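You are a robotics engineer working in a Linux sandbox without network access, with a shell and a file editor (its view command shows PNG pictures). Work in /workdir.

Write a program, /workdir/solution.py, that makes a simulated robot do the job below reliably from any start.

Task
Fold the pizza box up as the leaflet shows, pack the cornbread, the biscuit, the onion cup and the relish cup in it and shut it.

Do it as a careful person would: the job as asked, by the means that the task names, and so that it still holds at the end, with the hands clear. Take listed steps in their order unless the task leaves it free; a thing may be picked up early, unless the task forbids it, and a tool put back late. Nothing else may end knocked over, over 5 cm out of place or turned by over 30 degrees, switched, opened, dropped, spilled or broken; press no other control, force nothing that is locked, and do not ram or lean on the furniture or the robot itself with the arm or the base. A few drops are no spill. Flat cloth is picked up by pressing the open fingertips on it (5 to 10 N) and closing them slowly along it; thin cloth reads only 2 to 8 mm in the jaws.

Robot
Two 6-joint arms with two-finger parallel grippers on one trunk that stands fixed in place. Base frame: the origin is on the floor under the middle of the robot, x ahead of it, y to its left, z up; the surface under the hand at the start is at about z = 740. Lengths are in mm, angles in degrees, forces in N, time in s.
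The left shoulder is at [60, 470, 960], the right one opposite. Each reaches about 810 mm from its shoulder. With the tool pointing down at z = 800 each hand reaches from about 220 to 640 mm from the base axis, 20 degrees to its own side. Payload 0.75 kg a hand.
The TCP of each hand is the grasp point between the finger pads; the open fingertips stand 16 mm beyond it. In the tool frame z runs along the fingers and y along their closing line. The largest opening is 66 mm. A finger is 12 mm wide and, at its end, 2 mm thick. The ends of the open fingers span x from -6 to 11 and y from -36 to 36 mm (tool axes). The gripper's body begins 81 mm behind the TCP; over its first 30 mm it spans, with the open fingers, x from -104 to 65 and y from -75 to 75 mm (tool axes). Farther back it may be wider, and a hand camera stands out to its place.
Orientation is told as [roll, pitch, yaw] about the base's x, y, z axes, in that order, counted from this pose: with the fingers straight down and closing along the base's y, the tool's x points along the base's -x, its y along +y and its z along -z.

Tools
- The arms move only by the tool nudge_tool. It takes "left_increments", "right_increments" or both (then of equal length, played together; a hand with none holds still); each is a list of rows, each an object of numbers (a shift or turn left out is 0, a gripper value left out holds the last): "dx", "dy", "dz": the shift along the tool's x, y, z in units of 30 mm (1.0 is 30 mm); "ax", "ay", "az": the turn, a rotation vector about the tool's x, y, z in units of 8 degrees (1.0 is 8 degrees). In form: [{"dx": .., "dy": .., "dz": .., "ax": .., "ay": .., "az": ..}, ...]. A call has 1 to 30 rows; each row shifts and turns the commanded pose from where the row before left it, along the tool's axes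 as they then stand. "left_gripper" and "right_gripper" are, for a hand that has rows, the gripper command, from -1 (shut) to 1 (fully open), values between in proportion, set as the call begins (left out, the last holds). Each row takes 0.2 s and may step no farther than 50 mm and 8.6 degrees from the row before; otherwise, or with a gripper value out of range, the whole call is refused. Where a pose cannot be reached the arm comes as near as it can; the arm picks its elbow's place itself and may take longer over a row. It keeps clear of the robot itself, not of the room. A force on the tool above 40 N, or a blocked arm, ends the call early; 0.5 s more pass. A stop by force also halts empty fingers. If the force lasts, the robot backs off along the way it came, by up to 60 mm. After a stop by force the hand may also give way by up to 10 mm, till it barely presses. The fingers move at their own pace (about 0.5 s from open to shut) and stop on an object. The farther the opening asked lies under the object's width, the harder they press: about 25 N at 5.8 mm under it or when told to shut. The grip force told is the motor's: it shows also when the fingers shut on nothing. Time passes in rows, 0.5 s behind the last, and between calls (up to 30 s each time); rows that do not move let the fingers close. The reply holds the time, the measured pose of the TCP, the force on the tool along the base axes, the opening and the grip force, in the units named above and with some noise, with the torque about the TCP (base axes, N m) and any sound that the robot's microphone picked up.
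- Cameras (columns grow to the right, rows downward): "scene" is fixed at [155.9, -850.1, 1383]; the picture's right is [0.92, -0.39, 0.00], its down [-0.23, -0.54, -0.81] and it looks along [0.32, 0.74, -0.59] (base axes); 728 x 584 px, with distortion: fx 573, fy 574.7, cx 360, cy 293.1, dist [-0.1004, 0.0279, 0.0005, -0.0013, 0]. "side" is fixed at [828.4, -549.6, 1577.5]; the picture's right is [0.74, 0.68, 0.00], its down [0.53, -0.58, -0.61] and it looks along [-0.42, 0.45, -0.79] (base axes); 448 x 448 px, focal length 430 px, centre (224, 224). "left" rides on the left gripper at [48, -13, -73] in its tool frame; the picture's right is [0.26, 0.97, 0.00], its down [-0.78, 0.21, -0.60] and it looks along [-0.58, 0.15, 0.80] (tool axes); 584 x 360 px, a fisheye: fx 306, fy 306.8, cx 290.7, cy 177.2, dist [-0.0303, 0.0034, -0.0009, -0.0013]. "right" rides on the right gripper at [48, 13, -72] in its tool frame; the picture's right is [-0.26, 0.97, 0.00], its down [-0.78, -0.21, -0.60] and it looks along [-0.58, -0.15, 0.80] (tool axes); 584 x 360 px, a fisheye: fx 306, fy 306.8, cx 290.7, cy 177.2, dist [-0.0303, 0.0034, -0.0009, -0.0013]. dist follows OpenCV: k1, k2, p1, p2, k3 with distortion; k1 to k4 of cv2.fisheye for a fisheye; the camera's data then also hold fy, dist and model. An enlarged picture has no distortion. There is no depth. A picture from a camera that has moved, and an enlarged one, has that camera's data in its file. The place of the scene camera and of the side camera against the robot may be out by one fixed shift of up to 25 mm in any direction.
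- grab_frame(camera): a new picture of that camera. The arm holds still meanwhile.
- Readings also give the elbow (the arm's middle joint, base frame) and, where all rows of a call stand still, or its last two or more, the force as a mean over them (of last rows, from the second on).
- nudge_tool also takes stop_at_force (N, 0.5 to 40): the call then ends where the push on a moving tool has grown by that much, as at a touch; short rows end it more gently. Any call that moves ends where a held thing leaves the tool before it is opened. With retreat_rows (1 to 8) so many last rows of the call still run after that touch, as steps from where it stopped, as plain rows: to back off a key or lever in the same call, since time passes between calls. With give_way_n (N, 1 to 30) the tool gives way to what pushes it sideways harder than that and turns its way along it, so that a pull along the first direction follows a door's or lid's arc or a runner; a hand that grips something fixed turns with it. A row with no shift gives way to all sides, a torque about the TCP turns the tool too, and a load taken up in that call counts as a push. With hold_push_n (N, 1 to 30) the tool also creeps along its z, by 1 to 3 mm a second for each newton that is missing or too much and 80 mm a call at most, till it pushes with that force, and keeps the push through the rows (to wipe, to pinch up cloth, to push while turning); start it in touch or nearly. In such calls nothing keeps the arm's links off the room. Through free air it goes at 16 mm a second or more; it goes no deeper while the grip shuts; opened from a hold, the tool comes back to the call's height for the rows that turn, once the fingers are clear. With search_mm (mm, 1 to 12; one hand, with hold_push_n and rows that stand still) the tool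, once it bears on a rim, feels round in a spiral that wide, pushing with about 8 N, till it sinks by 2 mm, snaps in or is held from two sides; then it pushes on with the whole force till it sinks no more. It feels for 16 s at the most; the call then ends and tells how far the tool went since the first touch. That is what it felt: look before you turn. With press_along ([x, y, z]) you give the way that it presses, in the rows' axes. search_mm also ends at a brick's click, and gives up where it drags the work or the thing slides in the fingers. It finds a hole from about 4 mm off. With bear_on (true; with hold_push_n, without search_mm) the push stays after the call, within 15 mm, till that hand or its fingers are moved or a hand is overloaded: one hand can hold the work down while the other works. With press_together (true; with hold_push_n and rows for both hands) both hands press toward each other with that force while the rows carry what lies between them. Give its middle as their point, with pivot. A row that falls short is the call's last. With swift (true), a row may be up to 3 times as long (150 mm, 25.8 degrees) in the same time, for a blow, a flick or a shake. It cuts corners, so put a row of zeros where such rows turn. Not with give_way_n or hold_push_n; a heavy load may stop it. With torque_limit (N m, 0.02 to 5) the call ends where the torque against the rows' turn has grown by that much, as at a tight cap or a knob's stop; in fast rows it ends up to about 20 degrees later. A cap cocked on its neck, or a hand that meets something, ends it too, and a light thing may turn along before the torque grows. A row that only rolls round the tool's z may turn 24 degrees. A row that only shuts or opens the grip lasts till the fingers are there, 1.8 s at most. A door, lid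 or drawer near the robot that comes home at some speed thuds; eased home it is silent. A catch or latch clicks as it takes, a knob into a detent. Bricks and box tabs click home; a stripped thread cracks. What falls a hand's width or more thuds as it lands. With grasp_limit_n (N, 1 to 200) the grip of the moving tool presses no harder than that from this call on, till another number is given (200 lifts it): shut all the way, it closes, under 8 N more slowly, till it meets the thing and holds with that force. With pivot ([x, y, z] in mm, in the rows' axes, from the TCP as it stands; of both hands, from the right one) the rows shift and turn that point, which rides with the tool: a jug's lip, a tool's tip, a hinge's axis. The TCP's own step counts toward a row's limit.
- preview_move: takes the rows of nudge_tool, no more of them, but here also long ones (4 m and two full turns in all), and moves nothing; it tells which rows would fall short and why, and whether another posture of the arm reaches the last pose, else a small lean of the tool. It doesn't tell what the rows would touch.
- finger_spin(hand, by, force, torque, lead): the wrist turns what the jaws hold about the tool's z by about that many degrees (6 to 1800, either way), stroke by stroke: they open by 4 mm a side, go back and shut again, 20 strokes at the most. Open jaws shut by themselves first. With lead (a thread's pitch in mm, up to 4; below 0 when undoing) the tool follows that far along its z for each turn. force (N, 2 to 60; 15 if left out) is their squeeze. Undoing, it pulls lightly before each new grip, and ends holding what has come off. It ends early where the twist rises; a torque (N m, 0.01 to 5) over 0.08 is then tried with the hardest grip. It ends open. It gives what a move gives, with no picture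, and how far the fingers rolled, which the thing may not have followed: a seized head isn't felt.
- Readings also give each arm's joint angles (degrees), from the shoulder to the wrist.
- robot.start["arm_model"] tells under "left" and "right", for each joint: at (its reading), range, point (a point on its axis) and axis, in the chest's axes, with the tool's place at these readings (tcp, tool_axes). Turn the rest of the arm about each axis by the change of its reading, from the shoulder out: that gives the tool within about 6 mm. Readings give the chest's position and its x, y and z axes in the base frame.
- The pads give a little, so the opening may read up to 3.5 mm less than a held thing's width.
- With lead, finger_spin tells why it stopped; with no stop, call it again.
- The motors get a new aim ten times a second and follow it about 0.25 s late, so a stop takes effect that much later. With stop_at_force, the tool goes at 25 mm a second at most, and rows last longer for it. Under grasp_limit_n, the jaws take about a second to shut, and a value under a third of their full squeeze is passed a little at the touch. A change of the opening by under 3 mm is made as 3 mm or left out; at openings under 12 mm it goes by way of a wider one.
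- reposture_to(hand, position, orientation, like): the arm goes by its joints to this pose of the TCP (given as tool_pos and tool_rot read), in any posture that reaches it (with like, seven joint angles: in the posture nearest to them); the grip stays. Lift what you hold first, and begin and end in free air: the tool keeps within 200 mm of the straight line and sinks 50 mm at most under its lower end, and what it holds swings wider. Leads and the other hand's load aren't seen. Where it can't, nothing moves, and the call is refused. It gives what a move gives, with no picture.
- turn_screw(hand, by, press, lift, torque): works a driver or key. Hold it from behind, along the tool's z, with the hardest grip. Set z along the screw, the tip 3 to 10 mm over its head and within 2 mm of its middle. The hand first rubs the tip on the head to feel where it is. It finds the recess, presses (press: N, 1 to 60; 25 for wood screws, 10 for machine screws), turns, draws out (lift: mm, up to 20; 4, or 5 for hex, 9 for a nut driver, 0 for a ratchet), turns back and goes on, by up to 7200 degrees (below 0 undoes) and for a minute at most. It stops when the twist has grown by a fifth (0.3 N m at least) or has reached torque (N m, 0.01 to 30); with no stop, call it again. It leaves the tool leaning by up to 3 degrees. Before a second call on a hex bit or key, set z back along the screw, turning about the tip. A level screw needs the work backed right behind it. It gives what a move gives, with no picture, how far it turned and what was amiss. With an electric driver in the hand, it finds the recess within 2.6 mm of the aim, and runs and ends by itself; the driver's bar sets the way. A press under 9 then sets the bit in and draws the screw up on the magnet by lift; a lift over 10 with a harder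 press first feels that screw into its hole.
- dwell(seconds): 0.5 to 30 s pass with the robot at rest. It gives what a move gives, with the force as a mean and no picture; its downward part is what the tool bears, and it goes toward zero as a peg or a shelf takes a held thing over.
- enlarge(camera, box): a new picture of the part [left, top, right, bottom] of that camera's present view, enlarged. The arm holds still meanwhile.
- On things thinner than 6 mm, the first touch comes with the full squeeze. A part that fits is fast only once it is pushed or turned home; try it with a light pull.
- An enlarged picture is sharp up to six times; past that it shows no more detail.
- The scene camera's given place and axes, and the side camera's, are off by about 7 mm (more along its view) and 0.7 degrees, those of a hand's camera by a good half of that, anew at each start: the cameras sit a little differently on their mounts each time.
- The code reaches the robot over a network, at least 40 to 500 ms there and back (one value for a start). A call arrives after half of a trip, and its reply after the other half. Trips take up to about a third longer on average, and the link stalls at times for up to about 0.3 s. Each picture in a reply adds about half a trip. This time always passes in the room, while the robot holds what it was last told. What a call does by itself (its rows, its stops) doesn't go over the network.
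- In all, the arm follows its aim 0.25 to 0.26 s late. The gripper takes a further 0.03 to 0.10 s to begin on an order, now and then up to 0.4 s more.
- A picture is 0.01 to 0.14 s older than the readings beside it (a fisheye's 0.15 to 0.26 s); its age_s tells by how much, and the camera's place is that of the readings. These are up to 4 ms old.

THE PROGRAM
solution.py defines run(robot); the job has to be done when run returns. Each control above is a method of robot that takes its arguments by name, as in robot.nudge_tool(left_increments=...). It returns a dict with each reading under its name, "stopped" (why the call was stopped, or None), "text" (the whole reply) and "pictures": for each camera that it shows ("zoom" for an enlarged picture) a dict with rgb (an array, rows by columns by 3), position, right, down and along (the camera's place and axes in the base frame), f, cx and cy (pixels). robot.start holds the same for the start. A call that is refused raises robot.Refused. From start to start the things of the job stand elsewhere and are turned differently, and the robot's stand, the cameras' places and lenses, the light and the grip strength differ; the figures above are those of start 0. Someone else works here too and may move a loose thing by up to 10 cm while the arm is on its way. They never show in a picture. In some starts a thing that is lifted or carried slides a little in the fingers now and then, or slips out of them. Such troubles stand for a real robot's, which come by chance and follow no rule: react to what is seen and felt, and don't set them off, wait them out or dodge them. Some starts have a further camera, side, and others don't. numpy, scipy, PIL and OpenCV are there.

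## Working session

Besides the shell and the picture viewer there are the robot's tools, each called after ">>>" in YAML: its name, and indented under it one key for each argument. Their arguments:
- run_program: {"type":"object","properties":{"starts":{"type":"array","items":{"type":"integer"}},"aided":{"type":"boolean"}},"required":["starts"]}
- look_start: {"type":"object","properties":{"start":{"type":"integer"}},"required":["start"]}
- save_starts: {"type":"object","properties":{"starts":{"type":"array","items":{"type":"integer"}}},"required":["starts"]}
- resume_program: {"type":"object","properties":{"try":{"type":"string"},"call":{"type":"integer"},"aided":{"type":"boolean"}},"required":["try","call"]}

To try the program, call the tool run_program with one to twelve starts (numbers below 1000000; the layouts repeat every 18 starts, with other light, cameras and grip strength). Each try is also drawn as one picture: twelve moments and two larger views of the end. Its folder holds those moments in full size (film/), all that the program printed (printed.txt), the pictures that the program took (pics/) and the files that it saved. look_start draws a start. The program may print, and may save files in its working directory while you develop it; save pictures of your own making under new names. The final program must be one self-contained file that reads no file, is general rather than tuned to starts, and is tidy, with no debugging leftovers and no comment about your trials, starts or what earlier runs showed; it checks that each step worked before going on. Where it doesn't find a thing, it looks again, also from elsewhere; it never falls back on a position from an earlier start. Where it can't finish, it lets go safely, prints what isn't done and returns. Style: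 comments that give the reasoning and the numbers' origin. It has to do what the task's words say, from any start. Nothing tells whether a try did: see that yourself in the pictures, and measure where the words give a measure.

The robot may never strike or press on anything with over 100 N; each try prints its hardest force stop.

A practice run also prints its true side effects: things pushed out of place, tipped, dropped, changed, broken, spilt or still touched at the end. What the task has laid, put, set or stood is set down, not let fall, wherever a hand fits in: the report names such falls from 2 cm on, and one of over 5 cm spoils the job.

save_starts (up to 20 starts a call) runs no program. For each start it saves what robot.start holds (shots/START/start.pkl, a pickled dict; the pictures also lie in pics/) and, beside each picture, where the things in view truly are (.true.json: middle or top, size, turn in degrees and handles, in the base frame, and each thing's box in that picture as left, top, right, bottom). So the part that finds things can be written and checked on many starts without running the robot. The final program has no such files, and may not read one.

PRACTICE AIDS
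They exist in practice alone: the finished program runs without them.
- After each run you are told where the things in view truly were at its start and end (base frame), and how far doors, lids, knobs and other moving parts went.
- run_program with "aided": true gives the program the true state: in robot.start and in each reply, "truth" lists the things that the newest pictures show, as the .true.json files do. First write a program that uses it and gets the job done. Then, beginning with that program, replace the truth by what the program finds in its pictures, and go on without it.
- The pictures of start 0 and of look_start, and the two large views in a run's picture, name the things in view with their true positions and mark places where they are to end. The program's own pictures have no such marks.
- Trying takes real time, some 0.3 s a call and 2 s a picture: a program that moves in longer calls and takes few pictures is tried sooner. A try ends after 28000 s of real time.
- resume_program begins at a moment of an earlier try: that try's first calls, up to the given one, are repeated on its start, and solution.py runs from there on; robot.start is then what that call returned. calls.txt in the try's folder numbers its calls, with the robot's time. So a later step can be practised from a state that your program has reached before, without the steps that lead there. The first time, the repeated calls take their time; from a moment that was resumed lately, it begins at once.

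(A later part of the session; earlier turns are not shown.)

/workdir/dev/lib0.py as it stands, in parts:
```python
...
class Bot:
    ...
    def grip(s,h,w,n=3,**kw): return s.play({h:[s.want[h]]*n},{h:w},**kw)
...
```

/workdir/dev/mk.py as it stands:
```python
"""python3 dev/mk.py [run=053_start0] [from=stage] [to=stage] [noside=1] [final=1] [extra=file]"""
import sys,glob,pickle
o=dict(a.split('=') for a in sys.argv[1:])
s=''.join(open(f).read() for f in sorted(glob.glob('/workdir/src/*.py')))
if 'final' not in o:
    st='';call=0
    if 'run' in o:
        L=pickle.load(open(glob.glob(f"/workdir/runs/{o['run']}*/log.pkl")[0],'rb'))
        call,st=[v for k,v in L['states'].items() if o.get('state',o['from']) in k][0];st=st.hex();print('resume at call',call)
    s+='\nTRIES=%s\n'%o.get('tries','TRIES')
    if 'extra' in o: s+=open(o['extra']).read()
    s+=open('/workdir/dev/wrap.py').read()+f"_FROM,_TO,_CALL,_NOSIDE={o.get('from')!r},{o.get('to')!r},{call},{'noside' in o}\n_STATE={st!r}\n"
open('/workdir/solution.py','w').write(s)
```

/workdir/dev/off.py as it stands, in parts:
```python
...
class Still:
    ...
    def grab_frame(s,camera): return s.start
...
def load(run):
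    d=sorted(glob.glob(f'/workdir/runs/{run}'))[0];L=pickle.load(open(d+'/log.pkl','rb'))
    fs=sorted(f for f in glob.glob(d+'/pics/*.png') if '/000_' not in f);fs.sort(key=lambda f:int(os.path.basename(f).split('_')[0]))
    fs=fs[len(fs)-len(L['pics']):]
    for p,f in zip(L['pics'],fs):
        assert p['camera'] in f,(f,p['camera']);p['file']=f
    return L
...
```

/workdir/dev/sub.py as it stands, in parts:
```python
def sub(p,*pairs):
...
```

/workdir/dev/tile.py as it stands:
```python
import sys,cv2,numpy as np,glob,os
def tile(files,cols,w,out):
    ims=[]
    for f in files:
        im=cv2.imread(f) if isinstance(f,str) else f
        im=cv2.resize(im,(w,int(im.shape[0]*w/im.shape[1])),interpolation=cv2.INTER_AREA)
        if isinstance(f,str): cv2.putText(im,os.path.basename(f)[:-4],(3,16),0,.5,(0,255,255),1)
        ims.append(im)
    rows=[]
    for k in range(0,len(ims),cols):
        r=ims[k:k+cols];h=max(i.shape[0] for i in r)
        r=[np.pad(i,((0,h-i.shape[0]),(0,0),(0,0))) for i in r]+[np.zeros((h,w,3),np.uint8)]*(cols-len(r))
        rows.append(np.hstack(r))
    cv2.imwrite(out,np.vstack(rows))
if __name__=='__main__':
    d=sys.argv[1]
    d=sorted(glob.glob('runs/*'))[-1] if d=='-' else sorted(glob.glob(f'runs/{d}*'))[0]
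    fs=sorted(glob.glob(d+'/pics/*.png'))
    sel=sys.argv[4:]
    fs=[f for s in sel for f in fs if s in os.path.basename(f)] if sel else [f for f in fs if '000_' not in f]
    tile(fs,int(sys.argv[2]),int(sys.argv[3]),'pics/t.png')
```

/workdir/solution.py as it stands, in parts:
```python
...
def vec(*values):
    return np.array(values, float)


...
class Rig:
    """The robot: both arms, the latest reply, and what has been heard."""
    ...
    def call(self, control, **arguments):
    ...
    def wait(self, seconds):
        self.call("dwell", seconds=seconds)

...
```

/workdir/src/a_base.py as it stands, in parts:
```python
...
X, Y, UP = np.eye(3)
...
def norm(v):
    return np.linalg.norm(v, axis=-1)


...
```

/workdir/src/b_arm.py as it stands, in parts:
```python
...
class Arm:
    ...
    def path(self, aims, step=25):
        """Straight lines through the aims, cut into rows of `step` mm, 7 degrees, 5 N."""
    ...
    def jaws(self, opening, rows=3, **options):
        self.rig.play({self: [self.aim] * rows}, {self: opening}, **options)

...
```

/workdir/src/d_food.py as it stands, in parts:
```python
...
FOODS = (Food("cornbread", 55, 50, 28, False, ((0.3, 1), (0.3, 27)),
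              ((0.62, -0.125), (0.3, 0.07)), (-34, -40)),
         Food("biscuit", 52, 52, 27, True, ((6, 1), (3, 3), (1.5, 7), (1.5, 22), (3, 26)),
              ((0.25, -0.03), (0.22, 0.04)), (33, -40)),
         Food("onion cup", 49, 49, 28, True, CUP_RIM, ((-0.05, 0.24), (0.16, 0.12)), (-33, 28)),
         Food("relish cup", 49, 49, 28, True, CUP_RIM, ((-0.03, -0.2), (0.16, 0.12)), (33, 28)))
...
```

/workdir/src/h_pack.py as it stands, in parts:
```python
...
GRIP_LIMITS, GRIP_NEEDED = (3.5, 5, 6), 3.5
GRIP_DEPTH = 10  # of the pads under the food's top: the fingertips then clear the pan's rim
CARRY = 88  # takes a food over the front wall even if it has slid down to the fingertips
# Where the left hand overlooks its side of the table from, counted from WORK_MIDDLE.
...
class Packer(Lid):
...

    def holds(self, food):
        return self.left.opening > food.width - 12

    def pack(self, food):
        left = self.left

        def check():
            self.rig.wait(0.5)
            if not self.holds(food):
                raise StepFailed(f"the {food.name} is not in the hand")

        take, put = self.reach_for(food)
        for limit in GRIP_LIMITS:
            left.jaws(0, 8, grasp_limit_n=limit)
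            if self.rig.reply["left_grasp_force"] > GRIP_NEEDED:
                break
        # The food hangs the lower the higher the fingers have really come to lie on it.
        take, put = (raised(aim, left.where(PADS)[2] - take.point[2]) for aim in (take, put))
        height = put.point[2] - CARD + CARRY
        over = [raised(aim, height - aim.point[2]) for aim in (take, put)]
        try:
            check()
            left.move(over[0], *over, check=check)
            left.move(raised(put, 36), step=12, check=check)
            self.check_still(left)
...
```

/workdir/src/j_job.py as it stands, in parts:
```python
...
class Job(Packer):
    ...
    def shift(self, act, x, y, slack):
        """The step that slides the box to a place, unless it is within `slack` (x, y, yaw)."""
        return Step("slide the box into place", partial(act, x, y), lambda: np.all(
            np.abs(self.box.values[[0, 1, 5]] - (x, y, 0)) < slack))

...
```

```bash
cd /workdir; cat dev/wrap.py; python3 - <<'E'
exec(open('/workdir/dev/off.py').read())
L=pickle.load(open('/workdir/runs/076_start3007/log.pkl','rb'))
for c in L['calls']:
    if c['n'] in (570,571):
        print({k:(v if k not in('truth',) else [t for t in v if t['name']=='biscuit']) for k,v in c.items() if 'right' not in k and k not in ('args','aims')})
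E
```

```text
# ======== DEV WRAPPER
import pickle as _pk, traceback as _tb, time as _tm
np.set_printoptions(precision=1,suppress=True,linewidth=220)
_LOG=dict(pics=[],states={},looks=[],calls=[]);_N=[0];_T={}
_TN={'near side':'right side','far side':'left side','near front ear':'right front ear','far front ear':'left front ear','near back ear':'right back ear','far back ear':'left back ear','near wing':'right lid wing','far wing':'left lid wing'}
_ab=lambda n:{'far wing':'fwg'}.get(n,''.join(w[0] for w in n.split()))
_call=Rig.call
def _c(self,control,**a):
    t=_tm.time();_call(self,control,**a);k=a.get('camera',control);_T[k]=_T.get(k,0)+_tm.time()-t;_N[0]+=1;r=self.reply
    lite={k:v for k,v in r.items() if k!='pictures'}
    if control=='grab_frame':
        c=a['camera'];_LOG['pics'].append(dict(lite,n=_N[0],camera=c,pictures={c:{k:v for k,v in r['pictures'][c].items() if k!='rgb'}}))
    else:
        lite.pop('truth',0);_LOG['calls'].append(dict(lite,n=_N[0],aims={h:tuple(m.aim) for h,m in self.arms.items()},sent={h:(m.sent,m.lead) for h,m in self.arms.items()},at={h:m.where(m.aim.spot) for h,m in self.arms.items()},moved=[h for h in self.arms if h+'_increments' in a],line=[(f.name,f.lineno) for f in _tb.extract_stack() if hasattr(Job,f.name)],truth=r.get('truth'),box=None if _JOB.box is None else _JOB.box.values.copy()))
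    ex=[l for l in r['text'].split('\n') if l.startswith('heard') or 'out of reach' in l]
    if r['stopped'] or ex: print('  !!',_N[0],(r['stopped'] or '')[:110],ex)
Rig.call=_c
def _truth(pics):
    T={t['name'].replace('pizza box ',''):t for p in pics for t in p.get('truth') or []}
    return T,{p.name:T[_TN.get(p.name,p.name)]['now'] for p in PANELS[1:] if _TN.get(p.name,p.name) in T}
_M=[0];_match=Job.match
def _m(self,*a):
    _M[0]=_match(self,*a);return _M[0]
Job.match=_m
if hasattr(Job,'look'):
    _look=Job.look
    def _l(self,*a,**k):
        i=len(_LOG['pics']);e=dict(n=_N[0],before=self.box.values.copy(),args=a,kw=k,first=i,errors=dict(self.eyes.errors),by=_tb.extract_stack()[-2].name);_LOG['looks'].append(e)
        try: return _look(self,*a,**k)
        finally:
            e.update(last=len(_LOG['pics']),after=self.box.values.copy());T,A=_truth(_LOG['pics'][i:]);t=T.get('pizza box',{});b=self.box
            print(_N[0],'m%.2f'%_M[0],b.values[[0,1,5]],t.get('centre',[])[:2],t.get('yaw',0)%360-180,' '.join(f"{_ab(p.name)}={b[p.name]:.0f}"+(f"/{A[p.name]:.0f}" if abs(A.get(p.name,b[p.name])-b[p.name])>1.5 else '') for p in PANELS[1:] if p.name in a or abs(A.get(p.name,b[p.name])-b[p.name])>6))
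    Job.look=_l
_S=[];_search=Eyes.search
def _s(self,*a):
    r=_search(self,*a);_S.append(r);return r
Eyes.search=_s;_still=Job.check_still
def _cs(self,arm):
    _S.clear();i=len(_LOG['pics'])
    try: _still(self,arm)
    finally:
        if len(_S)==2:
            _LOG.setdefault('stills',[]).append(dict(n=_N[0],first=i,last=len(_LOG['pics']),box=self.box.values.copy(),scores=[s for _,s in _S]))
            if _S[1][1]>1.15*_S[0][1]: print('  still?',_N[0],round(_S[0][1]),round(_S[1][1]),(_S[1][0].values-self.box.values)[[0,1,5]])
Job.check_still=_cs;_ff=find_food
def find_food(food,views,box,middle,reach):
    F=_ff(food,views,box,middle,reach);t=_truth(_LOG['pics'][-len(views):])[0].get(food.name);m,p=F[0]
    e=None if t is None else p[:3]-t['centre']-_OFF-UP*14
    _LOG.setdefault('foods',[]).append(dict(n=_N[0],food=food.name,last=len(_LOG['pics']),first=len(_LOG['pics'])-len(views),box=box.values.copy(),middle=middle,reach=reach,finds=F,error=e))
    if m<.25 or (e is not None and norm(e)>9) or (reach[0]<150 and norm((p-middle)[:2])>7): print('  food',_N[0],food.name,'m%.2f'%m,'err',e,'from',(p[:3]-middle[:3]))
    return F
_OFF=np.zeros(3);_cal=Job.calibrate
def _c2(self):
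    _cal(self);t=_truth(_LOG['pics'][-2:])[0].get('pizza box')
    if t: _OFF[:]=self.box.origin-vec(*t['centre'][:2],752);print('gauge',_OFF)
Job.calibrate=_c2
def _save(j):
    return _pk.dumps(dict(errors=j.eyes.errors,box=None if j.box is None else j.box.values,arms={h:(tuple(a.aim),a.sent,a.lead,a.misreading) for h,a in j.rig.arms.items()},places={f.name:p for f,p in j.places.items()},rest={k:v for k,v in vars(j).items() if k not in('rig','left','right','eyes','box','places','mistaken')}))
def _load(j,s):
    s=_pk.loads(s);j.eyes.errors=s['errors'];j.box=None if s['box'] is None else Box(s['box']);vars(j).update(s['rest']);j.places={f:s['places'][f.name] for f in FOODS if f.name in s.get('places',{})}
    for h,(aim,*r) in s['arms'].items(): a=j.rig.arms[h];a.aim=Aim(*aim);a.sent,a.lead,a.misreading=r;a.is_guessed=False
def run(robot):
    try: _run(robot)
    except Exception as e: print('WRAPPER',repr(e))
    print('\n'*3000)
def _run(robot):
    global _JOB
    robot.start.setdefault('pictures',{});_JOB=j=Job(robot);go=_FROM is None;t0=_tm.time()
    if _STATE: _load(j,bytes.fromhex(_STATE));_N[0]=_CALL;j.rig.fixed_cameras=[c for c in j.eyes.errors if c not in SHOULDER]
    if _NOSIDE: j.rig.fixed_cameras=['scene']
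    try:
        for step in j.plan():
            name=step.name
            go=go or _FROM in name
            if not go: continue
            _LOG['states'][name]=(_N[0],_save(j));print('=',name.replace('the ','')[-14:],end=' ')
            if _TO and _TO in name: break
            j.do(step)
        else: print('== ALL DONE',_N[0],'real%.0f'%(_tm.time()-t0))
    except Exception as e:
        print('FAILED',_N[0],repr(e),[(f.name,f.lineno) for f in _tb.extract_tb(e.__traceback__)][1:])
        for c in j.eyes.errors: j.rig.call('grab_frame',camera=c)
    print({k:round(v) for k,v in _T.items()},'cpu',round(_tm.process_time()))
    _LOG['states']['end']=(_N[0],_save(j));_pk.dump(_LOG,open('log.pkl','wb'))
{'stopped': None, 'text': 'clock: 1125.3\nleft_tool_pos: [385.2, 246.5, 787.3]\nleft_tool_rot: [-0.8, -25.7, -92.9]\nleft_contact_force: [2.7, -0.5, 0.2]\nleft_mean force: [2.48, -0.85, 0.15]\nleft_torque: [0.03, -0.07, -0.03]\nleft_opening: 48.9\nleft_grasp_force: 3.6\nleft_joint angles: [22.4, 24.7, 0.0, 118.4, 43.5, 36.8, -106.2]\nleft_elbow: [226.1, 401.1, 1208.0]\nright_tool_pos: [374.3, -451.3, 1009.8]\nright_tool_rot: [-2.3, -11.1, 88.0]\nright_contact_force: [0.4, 0.0, -0.8]\nright_mean force: [0.08, -0.55, -0.09]\nright_torque: [0.01, 0.04, 0.07]\nright_opening: 65.9\nright_grasp_force: 0.1\nright_joint angles: [-3.6, -9.1, 0.0, 110.6, 11.4, 76.7, -93.9]\nright_elbow: [72.0, -470.9, 1266.0]\nchest position: [0.0, -0.1, 960.0]\nchest axes: [[1.0, 0.0, 0.0], [0.0, 1.0, 0.0], [0.0, 0.0, 1.0]]', 'clock': 1125.3, 'left_tool_pos': [385.2, 246.5, 787.3], 'left_tool_rot': [-0.8, -25.7, -92.9], 'left_contact_force': [2.7, -0.5, 0.2], 'left_torque': [0.03, -0.07, -0.03], 'left_opening': 48.9, 'left_grasp_force': 3.6, 'left_joint angles': [22.4, 24.7, 0.0, 118.4, 43.5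, 36.8, -106.2], 'left_elbow': [226.1, 401.1, 1208.0], 'chest position': [0.0, -0.1, 960.0], 'chest axes': [[1.0, 0.0, 0.0], [0.0, 1.0, 0.0], [0.0, 0.0, 1.0]], 'arm_model': {'left': {'at': [40.58, 7.48, 0.0, 85.1, 0.01, 88.65, 40.48], 'range': [[-175.0, 175.0], [-104.0, 70.0], [0.0, 0.0], [2.0, 178.0], [-175.0, 175.0], [-105.0, 126.0], [-175.0, 175.0]], 'point': [[60.0, 470.0, -48.0], [60.0, 470.0, 0.0], [60.0, 470.0, 0.0], [134.5, 406.2, 289.7], [286.2, 276.2, 280.7], [362.1, 211.2, 276.2], [360.4, 212.7, 171.5]], 'axis': [[0.0, 0.0, -1.0], [0.6505, 0.7595, 0.0], [0.0, 0.0, 0.0], [0.6505, 0.7595, 0.0], [-0.7587, 0.6499, 0.045], [0.6505, 0.7595, -0.0003], [0.0165, -0.0138, 0.9998]], 'slides': [False, False, False, False, False, False, False], 'tcp': [358.9, 214.0, 76.5], 'tool_axes': [[-0.9999, 0.0009, 0.0157], [0.0011, 0.9999, 0.0137], [-0.0157, 0.0138, -0.9998]]}, 'right': {'at': [56.33, 36.55, 0.0, 55.66, 0.06, 89.2, 55.9], 'range': [[-175.0, 175.0], [-104.0, 70.0], [0.0, 0.0], [2.0, 178.0], [-175.0, 175.0], [-105.0, 126.0], [-175.0, 175.0]], 'point': [[60.0, -470.0, -48.0], [60.0, -470.0, 0.0], [60.0, -470.0, 0.0], [185.6, -281.5, 205.6], [296.4, -115.2, 197.8], [351.8, -32.0, 194.0], [350.3, -34.1, 89.3]], 'axis': [[0.0, 0.0, 1.0], [-0.8322, 0.5545, 0.0], [0.0, 0.0, 0.0], [-0.8322, 0.5545, 0.0], [0.5541, 0.8316, -0.0385], [-0.8322, 0.5545, 0.001], [-0.0145, -0.0199, -0.9997]], 'slides': [False, False, False, False, False, False, False], 'tcp': [349.0, -36.0, -5.7], 'tool_axes': [[-0.9999, -0.0064, 0.0138], [-0.0067, 0.9998, -0.0198], [-0.0137, -0.0199, -0.9997]]}}, "left joints allow a turn about the tool's z of": [70.0, -280.0], 'left_mean force': [2.48, -0.85, 0.15], 'taken': '', 'heard': 'click, click', 'n': 570, 'sent': {'left': ((array([389.2, 243.3, 800.1]), array([[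 0.1,  1. , -0. ],
       [ 0.9, -0.1, -0.4],
       [-0.4,  0. , -0.9]])), array([-0., -0.,  0.,  0.,  0., -0.])), 'right': ((array([ 376.7, -450.4, 1017. ]), array([[-0. , -1. ,  0.1],
       [-1. ,  0. ,  0.2],
       [-0.2, -0.1, -1. ]])), array([ 0., -0.,  0., -0., -0.,  0.]))}, 'at': {'left': array([394.6, 240.3, 781.5]), 'right': array([ 367.1, -456.5,  991. ])}, 'moved': [], 'line': [('do', 1809), ('pack', 1699)], 'truth': [{'name': 'biscuit', 'centre': [393.0, 243.0, 776.0], 'size': [52.0, 52.0, 27.0], 'yaw': 90.0, 'tilt': 4, 'foot_top_z': [760.0, 791.0]}], 'box': array([378.3, -56.1, 752.2,   0. ,   0. ,  -0.2,  89.2,  89.4,  88. ,  38.4,  11.1,  76.9,  89.7,  90.7,  88.5,  85.5,  89. ,  94.4,  88.8,  82.7])}
{'stopped': 'stopped in row 18 (left hand): the held thing left the tool; the commanded pose is now the measured one', 'text': "clock: 1130.3\nleft_tool_pos: [408.3, -87.0, 854.8]\nleft_tool_rot: [2.4, -24.5, -91.8]\nleft_contact_force: [9.3, -12.6, 0.5]\nleft_torque: [0.12, 0.09, 0.04]\nleft_opening: 31.9\nleft_grasp_force: 0.1\nleft_joint angles: [54.1, 58.2, 0.0, 37.7, 14.2, 63.5, -41.2]\nleft_elbow: [228.1, 237.9, 1067.0]\nright_tool_pos: [374.3, -451.1, 1009.8]\nright_tool_rot: [-2.3, -11.1, 88.0]\nright_contact_force: [0.2, -0.5, 0.4]\nright_torque: [0.01, -0.01, 0.04]\nright_opening: 65.9\nright_grasp_force: 0.0\nright_joint angles: [-3.6, -9.1, 0.0, 110.6, 11.4, 76.7, -93.9]\nright_elbow: [72.0, -470.9, 1266.0]\nleft joints allow a turn about the tool's z of: [130.0, -210.0]\nchest position: [0.0, -0.1, 960.0]\nchest axes: [[1.0, 0.0, 0.0], [0.0, 1.0, 0.0], [0.0, 0.0, 1.0]]\nstopped in row 18 (left hand): the held thing left the tool; the commanded pose is now the measured one", 'clock': 1130.3, 'left_tool_pos': [408.3, -87.0, 854.8], 'left_tool_rot':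 [2.4, -24.5, -91.8], 'left_contact_force': [9.3, -12.6, 0.5], 'left_torque': [0.12, 0.09, 0.04], 'left_opening': 31.9, 'left_grasp_force': 0.1, 'left_joint angles': [54.1, 58.2, 0.0, 37.7, 14.2, 63.5, -41.2], 'left_elbow': [228.1, 237.9, 1067.0], 'chest position': [0.0, -0.1, 960.0], 'chest axes': [[1.0, 0.0, 0.0], [0.0, 1.0, 0.0], [0.0, 0.0, 1.0]], 'arm_model': {'left': {'at': [40.58, 7.48, 0.0, 85.1, 0.01, 88.65, 40.48], 'range': [[-175.0, 175.0], [-104.0, 70.0], [0.0, 0.0], [2.0, 178.0], [-175.0, 175.0], [-105.0, 126.0], [-175.0, 175.0]], 'point': [[60.0, 470.0, -48.0], [60.0, 470.0, 0.0], [60.0, 470.0, 0.0], [134.5, 406.2, 289.7], [286.2, 276.2, 280.7], [362.1, 211.2, 276.2], [360.4, 212.7, 171.5]], 'axis': [[0.0, 0.0, -1.0], [0.6505, 0.7595, 0.0], [0.0, 0.0, 0.0], [0.6505, 0.7595, 0.0], [-0.7587, 0.6499, 0.045], [0.6505, 0.7595, -0.0003], [0.0165, -0.0138, 0.9998]], 'slides': [False, False, False, False, False, False, False], 'tcp': [358.9, 214.0, 76.5], 'tool_axes': [[-0.9999, 0.0009, 0.0157], [0.0011, 0.9999, 0.0137], [-0.0157, 0.0138, -0.9998]]}, 'right': {'at': [56.33, 36.55, 0.0, 55.66, 0.06, 89.2, 55.9], 'range': [[-175.0, 175.0], [-104.0, 70.0], [0.0, 0.0], [2.0, 178.0], [-175.0, 175.0], [-105.0, 126.0], [-175.0, 175.0]], 'point': [[60.0, -470.0, -48.0], [60.0, -470.0, 0.0], [60.0, -470.0, 0.0], [185.6, -281.5, 205.6], [296.4, -115.2, 197.8], [351.8, -32.0, 194.0], [350.3, -34.1, 89.3]], 'axis': [[0.0, 0.0, 1.0], [-0.8322, 0.5545, 0.0], [0.0, 0.0, 0.0], [-0.8322, 0.5545, 0.0], [0.5541, 0.8316, -0.0385], [-0.8322, 0.5545, 0.001], [-0.0145, -0.0199, -0.9997]], 'slides': [False, False, False, False, False, False, False], 'tcp': [349.0, -36.0, -5.7], 'tool_axes': [[-0.9999, -0.0064, 0.0138], [-0.0067, 0.9998, -0.0198], [-0.0137, -0.0199, -0.9997]]}}, "left joints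 allow a turn about the tool's z of": [130.0, -210.0], 'left_mean force': [2.48, -0.85, 0.15], 'taken': '', 'heard': 'click, click', 'stopped in row 18 (left hand)': 'the held thing left the tool; the commanded pose is now the measured one', 'n': 571, 'sent': {'left': ((array([412. , -92.5, 873.9]), array([[ 0. ,  1. ,  0. ],
       [ 0.9, -0. , -0.4],
       [-0.4,  0.1, -0.9]])), array([-0.,  0., -0.,  0.,  0., -0.])), 'right': ((array([ 376.7, -450.4, 1017. ]), array([[-0. , -1. ,  0.1],
       [-1. ,  0. ,  0.2],
       [-0.2, -0.1, -1. ]])), array([ 0., -0.,  0., -0., -0.,  0.]))}, 'at': {'left': array([408.8, -95.7, 851.6]), 'right': array([ 367.1, -456.3,  991. ])}, 'moved': ['left'], 'line': [('do', 1809), ('pack', 1700)], 'truth': [{'name': 'biscuit', 'centre': [405.0, -62.0, 769.0], 'size': [52.0, 52.0, 27.0], 'yaw': 81.0, 'tilt': 0, 'foot_top_z': [755.0, 782.0]}], 'box': array([378.3, -56.1, 752.2,   0. ,   0. ,  -0.2,  89.2,  89.4,  88. ,  38.4,  11.1,  76.9,  89.7,  90.7,  88.5,  85.5,  89. ,  94.4,  88.8,  82.7])}
```

```bash
cd /workdir
cat > dev/x_creep.py <<'E'

def run(robot):
    np.set_printoptions(precision=1,suppress=True,linewidth=200)
    robot.start.setdefault('pictures',{})
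    rig=Rig(robot);a=rig.arms['left']
    a.sent=(np.array(_SENT[0]),np.array(_SENT[1]));a.is_guessed=False
    def show(tag):
        r=robot.grab_frame(camera='left');t=[t for t in r.get('truth') or [] if t['name']=='biscuit']
        p=vec(*rig.reply['left_tool_pos'])
        print(tag,rig.reply['clock'],p,rig.reply['left_opening'],rig.reply['left_grasp_force'],(vec(*t[0]['centre'])-p,t[0]['tilt']) if t else None,rig.reply['stopped'])
    def go(v,n):
        s=a.sent[1].T@vec(*v)/n/30
        rig.call('nudge_tool',left_increments=[dict(dx=s[0],dy=s[1],dz=s[2])]*n)
    show('start')
    go((0,0,25),1);show('up')
    for k in range(2): rig.wait(2);show('hold')
    go((0,0,50),2);show('up')
    for k in range(4): go((4,-75,0),3);show('on')
    for k in range(2): rig.wait(3);show('hold')
    go((-16,300,0),12);show('back')
    go((0,0,-72),6);show('down')
    print('\n'*5)
E
python3 - <<'E'
import pickle,glob
L=pickle.load(open('/workdir/runs/076_start3007/log.pkl','rb'))
c=[c for c in L['calls'] if c['n']==570][0];(p,R),_=c['sent']['left']
s=open('/workdir/keep/solution_v2.py').read()+open('/workdir/dev/x_creep.py').read()+f"_SENT={(p.tolist(),R.tolist())!r}\n"
open('/workdir/solution.py','w').write(s)
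E
```

```text
(no output)
```

>>> resume_program:
  try: "076_start3007"
  call: 570
  aided: true

```text
start 3007: the program ran to its end; ended at 1155 s after 25 calls; force stops 0; side effects: pz biscuit was dropped, not set down; biscuit was let fall 7 cm into its place; picture: runs/077_start3007/film.png
truly, at the start (base frame, mm): pizza box middle [438.0, -76.0, 753.0], turned 180.0 degrees; cornbread middle [323.0, 236.0, 776.0], turned -88.0 degrees; pizza box inside top [438.0, -78.0, 755.0], turned 180.0 degrees; biscuit middle [397.0, 241.0, 769.0], turned 91.0 degrees; onion cup middle [481.0, 237.0, 766.0], turned 90.0 degrees; relish cup middle [560.0, 236.0, 766.0], turned 90.0 degrees; pizza box right side middle [319.0, -75.0, 753.0], turned to 0.0 degrees (shut 90.0, open 0.0); pizza box right front ear middle [321.0, 47.0, 753.0], turned to -0.0 degrees (shut 90.0, open 0.0); black packing board middle [437.0, -98.0, 746.0], turned -90.0 degrees; pizza box front wall middle [439.0, 47.0, 753.0], turned to 0.0 degrees (shut 90.0, open 0.0); pizza box wall top middle [439.0, 77.0, 754.0], turned to 0.0 degrees (shut 90.0, open 0.0); pizza box right back ear middle [319.0, -198.0, 753.0], turned to 0.0 degrees (shut 90.0, open 0.0); pizza box inner wall middle [439.0, 106.0, 754.0], turned to 0.0 degrees (shut 90.0, open 0.0); pizza box back wall middle [437.0, -200.0, 753.0], turned to 0.0 degrees (shut 90.0, open 0.0); pizza box left side middle [556.0, -77.0, 753.0], turned to 0.0 degrees (shut 90.0, open 0.0); pizza box left front ear middle [557.0, 45.0, 753.0], turned to -0.0 degrees (shut 90.0, open 0.0)
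truly, at the end (base frame, mm): pizza box middle [383.0, -50.0, 754.0], turned -180.0 degrees; cornbread middle [346.0, -87.0, 769.0], turned -90.0 degrees; pizza box inside top [383.0, -52.0, 755.0], turned -180.0 degrees; biscuit middle [403.0, -58.0, 769.0], turned 88.0 degrees; onion cup middle [481.0, 237.0, 766.0], turned 90.0 degrees; relish cup middle [560.0, 236.0, 766.0], turned 90.0 degrees; sheet pan middle [443.0, 333.0, 756.0], turned 141.0 degrees; pizza box lid flap middle [384.0, -293.0, 943.0], turned to 79.0 degrees (shut 90.0, open 0.0); pizza box front wall middle [383.0, 46.0, 780.0], turned to 89.5 degrees (shut 90.0, open 0.0); pizza box wall top middle [383.0, 43.0, 806.0], turned to 94.9 degrees (shut 90.0, open 0.0); pizza box inner wall middle [383.0, 39.0, 780.0], turned to 84.3 degrees (shut 90.0, open 0.0); pizza box left front ear middle [445.0, 43.0, 780.0], turned to 89.6 degrees (shut 90.0, open 0.0); pizza box right front ear middle [320.0, 43.0, 780.0], turned to 89.6 degrees (shut 90.0, open 0.0); pizza box lid middle [384.0, -248.0, 857.0], turned to 10.6 degrees (shut 90.0, open 0.0); pizza box right lid wing middle [298.0, -234.0, 873.0], turned to 92.9 degrees (shut 90.0, open 0.0); pizza box left lid wing middle [469.0, -234.0, 873.0], turned to 95.3 degrees (shut 90.0, open 0.0)
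truly, parts that move: pizza box right side turns from 90 (shut) to 0 (open) degrees: 0 at the start, 0 to 137.8 on the way, 89.8 at the end; pizza box right front ear turns from 90 (shut) to 0 (open) degrees: -0 at the start, -4.6 to 145.7 on the way, 89.6 at the end; pizza box front wall turns from 90 (shut) to 0 (open) degrees: 0 at the start, -8.4 to 90.4 on the way, 89.5 at the end; pizza box wall top turns from 90 (shut) to 0 (open) degrees: 0 at the start, -0.1 to 95 on the way, 94.9 at the end; pizza box right back ear turns from 90 (shut) to 0 (open) degrees: 0 at the start, -4.8 to 151 on the way, 89.3 at the end; pizza box inner wall turns from 90 (shut) to 0 (open) degrees: 0 at the start, 0 to 109.1 on the way, 84.3 at the end; pizza box back wall turns from 90 (shut) to 0 (open) degrees: 0 at the start, 0 to 39 on the way, 39 at the end; pizza box left side turns from 90 (shut) to 0 (open) degrees: 0 at the start, 0 to 138.6 on the way, 89.8 at the end
start 1125.3 [385.2 246.6 787.4] 48.9 3.6 (array([  7.8,  -3.6, -11.4]), 4) None
up 1126.7 [382.5 247.2 808.1] 48.9 3.5 (array([  7.5,  -4.2, -11.1]), 4) None
hold 1129.6 [383.4 247.  809.7] 48.9 3.0 (array([  6.6,  -4. , -11.7]), 4) None
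hold 1132.6 [384.1 246.9 810. ] 48.9 3.3 (array([  6.9,  -4.9, -11. ]), 4) None
up 1134.0 [383.9 245.6 859.9] 48.9 3.7 (array([ 6.1, -5.6, -9.9]), 5) None
on 1135.5 [387.5 172.6 865.3] 48.9 3.4 (array([ 5.5, -5.6, -9.3]), 5) None
on 1137.1 [391.9  98.  862.1] 48.9 3.7 (array([ 5.1, -6. , -9.1]), 5) None
on 1139.2 [398.   25.4 860.6] 47.9 4.9 (array([  4. ,  -7.4, -12.6]), 3) None
on 1141.5 [401.7 -49.6 859.7] 31.9 0.1 (array([  1.3,  -8.4, -90.7]), 0) stopped in row 3 (left hand): the held thing left the tool; the commanded pose is now the measured one
hold 1145.5 [402.4 -51.  860.5] 0.0 6.4 (array([  0.6,  -7. , -91.5]), 0) None
hold 1149.4 [402.4 -51.  860.5] 0.0 5.8 (array([  0.6,  -7. , -91.5]), 0) None
back 1152.7 [386.9 248.4 865.5] 0.0 5.7 (array([  16.1, -306.4,  -96.5]), 0) None
down 1154.9 [389.4 247.6 801.7] 0.0 6.3 (array([  13.6, -305.6,  -32.7]), 0) None
```

```bash
cd /workdir; cp keep/solution_v2.py solution.py; cat dev/off.py; ls shots | head -40; python3 - <<'E'
import json,glob
for d in sorted(glob.glob('/workdir/shots/*'),key=lambda d:int(d.split('/')[-1]))[:18]:
    T={}
    for f in glob.glob(d+'/**/*.true.json',recursive=True):
        j=json.load(open(f)); j=j if isinstance(j,list) else j.get('things',j)
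        for t in j: T[t['name']]=t
    print(d.split('/')[-1],[(n[:5],T[n].get('centre'),T[n].get('foot_top_z')) for n in ('cornbread','biscuit','onion cup','relish cup') if n in T],[ (T[n].get('centre'),T[n].get('size'),T[n].get('yaw')) for n in T if 'pan' in n])
E
```

```text
"""offline helpers"""
import sys,glob,pickle,json,os,time
sys.path.insert(0,'/workdir/dev')
for f in sorted(glob.glob('/workdir/src/*.py')): exec(compile(open(f).read().replace(*os.environ.get('SUB','@@|@@').split('|')),f,'exec'))
from tile import tile
np.set_printoptions(precision=1,suppress=True,linewidth=200)
class Still:
    def __init__(s,start): s.start=start
    def grab_frame(s,camera): return s.start
def truth(n):
    T={}
    for f in glob.glob(f'/workdir/shots/{n}/pics/*.true.json'):
        for t in json.load(open(f))['things']: T[t['name']]=t
    return T
def overlay(v,box,z=2,crop=True):
    im=cv2.resize(np.uint8(v.picture['rgb'][...,::-1]*(.6+.4*v.clear[...,None])),None,fx=z,fy=z,interpolation=cv2.INTER_CUBIC)
    c=v.contour(box);P=(v.project(c.points)+.5)*z-.5
    for p,o in zip(P,c.outline): cv2.circle(im,tuple(np.int32(p*16)),24,(0,255,0) if o else (255,0,255),-1,cv2.LINE_AA,4)
    if crop and len(P)>5:
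        m=(P.min(0)+P.max(0))/2;h=max(np.ptp(P[:,0])/2,np.ptp(P[:,1])/1.4)+25
        im=cv2.getRectSubPix(im,(int(2*h),int(1.4*h)),tuple(map(float,m)))
    return im
def load(run):
    d=sorted(glob.glob(f'/workdir/runs/{run}'))[0];L=pickle.load(open(d+'/log.pkl','rb'))
    fs=sorted(f for f in glob.glob(d+'/pics/*.png') if '/000_' not in f);fs.sort(key=lambda f:int(os.path.basename(f).split('_')[0]))
    fs=fs[len(fs)-len(L['pics']):]
    for p,f in zip(L['pics'],fs):
        assert p['camera'] in f,(f,p['camera']);p['file']=f
    return L
def mkview(p,eyes):
    c=p['camera']
    if 'rgb' not in p['pictures'][c]: p['pictures'][c]['rgb']=cv2.imread(p['file'])[...,::-1]
    eyes.rig.robot.start=p;eyes.rig.reply=p
    for h,a in eyes.rig.arms.items(): a.misreading=eyes.errors[h][6:]
    v=eyes.view(c);v.log=p;return v
def mkeyes(L,errors=None):
    p=dict(L['pics'][0]);p['pictures']={q['camera']:0 for q in L['pics']}
    e=Eyes(Rig(Still(p)))
    if errors: e.errors=errors
    return e
0
1
10
11
12
13
14
15
16
17
2
3
4
5
6
7
8
9
0 [('cornb', [334.0, 158.0, 770.0], [756.0, 784.0]), ('biscu', [406.0, 170.0, 769.0], [756.0, 783.0]), ('onion', [490.0, 164.0, 766.0], [752.0, 780.0]), ('relis', [569.0, 165.0, 766.0], [752.0, 780.0])] [([435.0, 220.0, 757.0], [110.0, 320.0, 10.0], 126.0)]
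1 [('cornb', [323.0, 236.0, 776.0], [762.0, 790.0]), ('biscu', [397.0, 241.0, 769.0], [756.0, 783.0]), ('onion', [481.0, 237.0, 766.0], [752.0, 780.0]), ('relis', [560.0, 236.0, 766.0], [752.0, 780.0])] []
2 [('cornb', [321.0, 208.0, 766.0], [752.0, 780.0]), ('biscu', [401.0, 209.0, 765.0], [752.0, 779.0]), ('onion', [480.0, 211.0, 766.0], [752.0, 780.0]), ('relis', [561.0, 217.0, 775.0], [752.0, 798.0])] [([469.0, 303.0, 757.0], [110.0, 320.0, 10.0], 69.0)]
3 [('cornb', [328.0, 174.0, 772.0], [752.0, 791.0]), ('biscu', [409.0, 179.0, 775.0], [753.0, 797.0]), ('onion', [491.0, 175.0, 766.0], [752.0, 780.0]), ('relis', [570.0, 175.0, 766.0], [752.0, 780.0])] []
4 [('cornb', [351.0, 140.0, 776.0], [762.0, 790.0]), ('biscu', [431.0, 141.0, 769.0], [756.0, 783.0]), ('onion', [530.0, 143.0, 766.0], [752.0, 780.0]), ('relis', [609.0, 144.0, 766.0], [752.0, 780.0])] [([493.0, 218.0, 757.0], [110.0, 320.0, 10.0], -46.0)]
5 [('cornb', [378.0, 256.0, 773.0], [756.0, 791.0]), ('biscu', [455.0, 257.0, 769.0], [756.0, 783.0]), ('onion', [534.0, 258.0, 770.0], [756.0, 784.0]), ('relis', [609.0, 285.0, 770.0], [756.0, 784.0])] []
6 [('cornb', [333.0, 150.0, 774.0], [752.0, 795.0]), ('biscu', [415.0, 157.0, 774.0], [755.0, 794.0]), ('onion', [497.0, 184.0, 770.0], [756.0, 784.0]), ('relis', [572.0, 153.0, 770.0], [756.0, 784.0])] [([462.0, 196.0, 757.0], [110.0, 320.0, 10.0], 81.0)]
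7 [('cornb', [331.0, 177.0, 770.0], [756.0, 784.0]), ('biscu', [411.0, 177.0, 769.0], [756.0, 783.0]), ('onion', [488.0, 179.0, 774.0], [753.0, 795.0]), ('relis', [569.0, 175.0, 766.0], [752.0, 780.0])] []
8 [('cornb', [326.0, 259.0, 770.0], [756.0, 784.0]), ('biscu', [399.0, 245.0, 773.0], [755.0, 790.0]), ('onion', [476.0, 254.0, 770.0], [756.0, 784.0]), ('relis', [553.0, 269.0, 770.0], [756.0, 784.0])] [([426.0, 275.0, 757.0], [110.0, 320.0, 10.0], -92.0)]
9 [('cornb', [368.0, 124.0, 766.0], [752.0, 780.0]), ('biscu', [448.0, 126.0, 765.0], [752.0, 779.0]), ('onion', [520.0, 153.0, 773.0], [755.0, 791.0]), ('relis', [595.0, 132.0, 770.0], [756.0, 784.0])] []
10 [('cornb', [336.0, 237.0, 770.0], [756.0, 784.0]), ('biscu', [416.0, 235.0, 769.0], [756.0, 783.0]), ('onion', [495.0, 234.0, 770.0], [756.0, 784.0]), ('relis', [574.0, 232.0, 770.0], [756.0, 784.0])] [([454.0, 235.0, 757.0], [110.0, 320.0, 10.0], -91.0)]
11 [('cornb', [381.0, 284.0, 770.0], [756.0, 784.0]), ('biscu', [461.0, 283.0, 769.0], [756.0, 783.0]), ('onion', [540.0, 281.0, 770.0], [756.0, 784.0]), ('relis', [619.0, 280.0, 770.0], [756.0, 784.0])] [([499.0, 282.0, 757.0], [110.0, 320.0, 10.0], -91.0)]
12 [('cornb', [305.0, 183.0, 774.0], [756.0, 793.0]), ('biscu', [379.0, 199.0, 769.0], [756.0, 783.0]), ('onion', [452.0, 222.0, 773.0], [754.0, 792.0]), ('relis', [528.0, 209.0, 766.0], [752.0, 780.0])] []
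13 [('cornb', [326.0, 169.0, 770.0], [756.0, 784.0]), ('biscu', [405.0, 174.0, 769.0], [756.0, 783.0]), ('onion', [482.0, 194.0, 770.0], [756.0, 784.0]), ('relis', [533.0, 170.0, 774.0], [754.0, 794.0])] [([422.0, 199.0, 757.0], [110.0, 320.0, 10.0], -84.0)]
14 [('cornb', [328.0, 150.0, 766.0], [752.0, 780.0]), ('biscu', [408.0, 149.0, 765.0], [752.0, 779.0]), ('onion', [488.0, 168.0, 770.0], [756.0, 784.0]), ('relis', [565.0, 165.0, 770.0], [756.0, 784.0])] [([460.0, 214.0, 757.0], [110.0, 320.0, 10.0], 50.0)]
15 [('cornb', [340.0, 233.0, 774.0], [756.0, 792.0]), ('biscu', [417.0, 227.0, 769.0], [756.0, 783.0]), ('onion', [493.0, 226.0, 770.0], [756.0, 784.0]), ('relis', [543.0, 232.0, 770.0], [756.0, 784.0])] [([435.0, 245.0, 757.0], [110.0, 320.0, 10.0], 75.0)]
16 [('cornb', [324.0, 264.0, 766.0], [752.0, 780.0]), ('biscu', [404.0, 266.0, 765.0], [752.0, 779.0]), ('onion', [485.0, 271.0, 775.0], [752.0, 797.0]), ('relis', [562.0, 268.0, 770.0], [756.0, 784.0])] [([483.0, 325.0, 757.0], [110.0, 320.0, 10.0], -119.0)]
17 [('cornb', [319.0, 116.0, 766.0], [752.0, 780.0]), ('biscu', [399.0, 137.0, 775.0], [762.0, 789.0]), ('onion', [483.0, 164.0, 770.0], [756.0, 784.0]), ('relis', [550.0, 137.0, 773.0], [755.0, 791.0])] [([418.0, 188.0, 757.0], [110.0, 320.0, 10.0], 79.0)]
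```

```bash
cd /workdir; cat dev/show.py; ls runs/077_start3007/pics | head -30
```

```text
"""python3 dev/show.py run n1 n2 ... -> /tmp/show.png"""
import sys,glob,cv2,numpy as np
d=glob.glob('/workdir/runs/'+sys.argv[1])[0];I=[]
for n in sys.argv[2:]:
    f=glob.glob(f'{d}/pics/{int(n):03d}_*.png')[0];im=cv2.imread(f);k=min(420/im.shape[1],280/im.shape[0]);im=cv2.resize(im,None,fx=k,fy=k,interpolation=cv2.INTER_AREA)
    c=np.zeros((280,420,3),np.uint8);c[:im.shape[0],:im.shape[1]]=im;cv2.putText(c,f.split('/')[-1][:-4],(4,16),0,.5,(0,255,255),1);I.append(c)
while len(I)%3: I.append(0*I[0])
cv2.imwrite('/tmp/show.png',np.vstack([np.hstack(I[i:i+3]) for i in range(0,len(I),3)]))
629_left.json
629_left.png
631_left.json
631_left.png
634_left.json
634_left.png
636_left.json
636_left.png
638_left.json
638_left.png
640_left.json
640_left.png
642_left.json
642_left.png
644_left.json
644_left.png
646_left.json
646_left.png
648_left.json
648_left.png
650_left.json
650_left.png
652_left.json
652_left.png
654_left.json
654_left.png
```

```bash
cd /workdir; cat > dev/slides.py <<'E'
"""python3 dev/slides.py 'glob' : true grip depth of the pads and slide of each food in the hand"""
exec(open('/workdir/dev/off.py').read())
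for d in sorted(glob.glob('/workdir/runs/'+sys.argv[1])):
    if not os.path.exists(d+'/log.pkl'): continue
    C=pickle.load(open(d+'/log.pkl','rb'))['calls'];out=[];seq=[]
    for c in C:
        if 'line' in c and c['line'] and 'pack' in [l[0] for l in c['line']] and c['left_grasp_force']>1 and c['left_opening']>35 and c.get('truth'): seq.append(c)
        elif seq:
            F=[t for t in seq[0]['truth'] if t['name'] in [f.name for f in FOODS]]
            if F:
                n=min(F,key=lambda t:norm(vec(*t['centre'])-seq[0]['at']['left']))['name']
                r=[t['centre'][2]+14-k['at']['left'][2] for k in seq for t in k['truth'] if t['name']==n]
                out.append('%s z%.0f d%.0f>%.0f%s'%(n[:3],seq[0]['at']['left'][2]-752,r[0],min(r),' LOST@%d'%c['n'] if c['left_opening']<40 else ''))
            seq=[]
    if out: print(d.split('/')[-1].replace('start',''),' | '.join(out))
E
python3 dev/slides.py '0[67]*'
```

```text
060_13 cor z22 d10>10 | bis z25 d7>7 | oni z22 d10>10 | rel z24 d12>11
060_15 cor z29 d7>7 | bis z24 d7>7 | oni z25 d7>7 | rel z25 d7>7
060_16 cor z20 d8>8 | bis z19 d9>9 | oni z23 d9>8 | rel z23 d9>8
060_2 cor z21 d8>7 | bis z19 d9>7 | oni z18 d10>9 | rel z28 d9>8
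060_3 cor z28 d6>5 | bis z35 d8>6 | oni z16 d12>11 | rel z21 d7>6
060_5 cor z29 d6>6 | bis z26 d6>5 | oni z25 d7>7 | rel z24 d8>8
060_6 cor z27 d9>9 | bis z27 d10>10 | oni z23 d9>9 | rel z23 d9>8
060_9 cor z20 d8>7 | bis z21 d7>4 | oni z26 d9>8 | rel z25 d7>6
061_1 cor z30 d8>8 | bis z32 d6>6 | oni z18 d10>10 | rel z15 d13>13
061_12 cor z29 d7>6 | bis z24 d8>6 | oni z28 d7>5 | rel z20 d8>6
061_15 cor z29 d7>7 | bis z25 d7>7 | oni z26 d6>6 | rel z26 d6>6
061_4 cor z29 d9>8 | bis z21 d11>9 | oni z16 d12>10 | rel z27 d1>-2 | rel z19 d12>12
061_5 cor z29 d3>2 | bis z25 d7>6 | oni z25 d7>7 | rel z24 d8>8
061_7 cor z24 d8>6 | bis z23 d9>7 | oni z24 d8>7 | rel z16 d12>11
063_10 cor z24 d9>7 | bis z24 d8>6 | oni z23 d9>9 | rel z27 d5>5
063_2 cor z19 d9>7 | bis z17 d11>10 | oni z16 d12>10 | rel z21 d15>14
063_3 cor z19 d14>14 LOST@609 | cor z16 d12>10 | bis z35 d7>5 | oni z11 d17>16 | rel z19 d9>7
063_8 cor z18 d14>14 | bis z24 d11>11 | oni z18 d14>14 | rel z17 d15>15
063_9 cor z17 d11>9 | bis z18 d10>8 | oni z20 d15>13 | rel z14 d18>17
064_18 cor z23 d9>9 | bis z21 d11>10 | oni z17 d11>11 | rel z13 d15>15
064_22 cor z27 d11>10 | bis z22 d10>8 | oni z13 d15>13 | rel z11 d17>14
064_23 cor z23 d12>12 | bis z20 d12>12 | oni z20 d12>12 | rel z25 d7>7
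064_24 cor z17 d17>17 | bis z23 d9>9 | oni z21 d11>11 | rel z18 d14>14
064_29 cor z22 d10>10 | bis z22 d9>9 | oni z24 d8>8 | rel z19 d13>12
064_30 cor z26 d10>9 | bis z21 d11>10 | oni z25 d10>8 | rel z19 d9>7
064_31 cor z21 d12>11 | bis z22 d10>10 | oni z23 d10>8 | rel z26 d10>9
064_32 cor z16 d12>11 | bis z19 d9>8 | oni z25 d7>6 | rel z23 d9>8
064_34 cor z17 d12>4 | bis z17 d11>9 | oni z24 d12>10 | rel z19 d13>12
064_35 cor z20 d8>8 LOST@599 | cor z17 d11>2 | bis z30 d8>6 | oni z21 d11>10 | rel z25 d11>10
073_1009 cor z26 d12>12 | bis z27 d10>10 | oni z23 d6>6 | rel z13 d15>15
073_1011 cor z22 d11>9 | bis z32 d11>9 | oni z19 d9>9 LOST@669 | oni z20 d8>6 | rel z19 d9>8
073_1020 cor z25 d11>10 | bis z23 d9>7 | oni z27 d9>7 | rel z16 d12>11
073_1043 cor z22 d7>5 | bis z26 d12>10 | oni z22 d10>8 | rel z26 d9>7
076_3007 cor z25 d14>14 | bis z29 d8>8 LOST@571 | bis z22 d10>9 | oni z16 d12>12 | rel z20 d8>8
076_3010 cor z28 d11>8 | bis z22 d10>9 | oni z22 d6>4 | rel z20 d8>6
```

```bash
cd /workdir; cat dev/sub.py; python3 - <<'E'
import sys;sys.path.insert(0,'/workdir/dev')
from sub import sub
sub('/workdir/src/h_pack.py',
'''CARRY = 88 ''','''DOME_DEPTH = 5  # more for a domed top, or a small slide in the jaws would let it fall
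CARRY = 88 ''',
'''    def holds(self, food):
''','''    def grip(self, food):
        left = self.left
        top_inset, _ = food.profile[0]
        if top_inset > 3:  # domed; narrowed first, the fingers go down inside or outside a rim
            left.jaws(food.width + 2, 5, grasp_limit_n=GRIP_LIMITS[0])
            left.shift(-UP * DOME_DEPTH)
        for limit in GRIP_LIMITS:
            left.jaws(0, 8, grasp_limit_n=limit)
            if self.rig.reply["left_grasp_force"] > GRIP_NEEDED:
                break

    def holds(self, food):
''',
'''        for limit in GRIP_LIMITS:
            left.jaws(0, 8, grasp_limit_n=limit)
            if self.rig.reply["left_grasp_force"] > GRIP_NEEDED:
                break
        # The food hangs''','''        self.grip(food)
        # The food hangs''')
E
python3 dev/mk.py run=076_start3007 "from=pack the biscuit" "to=pack the onion" noside=1
```

```text
def sub(p,*pairs):
    s=open(p).read()
    for a,b in zip(pairs[::2],pairs[1::2]):
        if isinstance(a,tuple):
            i=s.index(a[0]);j=s.index(a[1],i) if a[1] else len(s);s=s[:i]+b+s[j:]
        else:
            assert a in s,a;s=s.replace(a,b)
    open(p,'w').write(s)
resume at call 556
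```

```bash
cd /workdir; grep -n "DOME_DEPTH" solution.py; tail -c 300 solution.py | cut -c1-80; grep -n "^_FROM" solution.py
```

```text
1591:DOME_DEPTH = 5  # more for a domed top, or a small slide in the jaws would let it fall
1684:            left.shift(-UP * DOME_DEPTH)
627265616494680668094b008594680b87945294284b014b048594681389432061fc520e5e647540
1930:_FROM,_TO,_CALL,_NOSIDE='pack the biscuit','pack the onion',556,True
```

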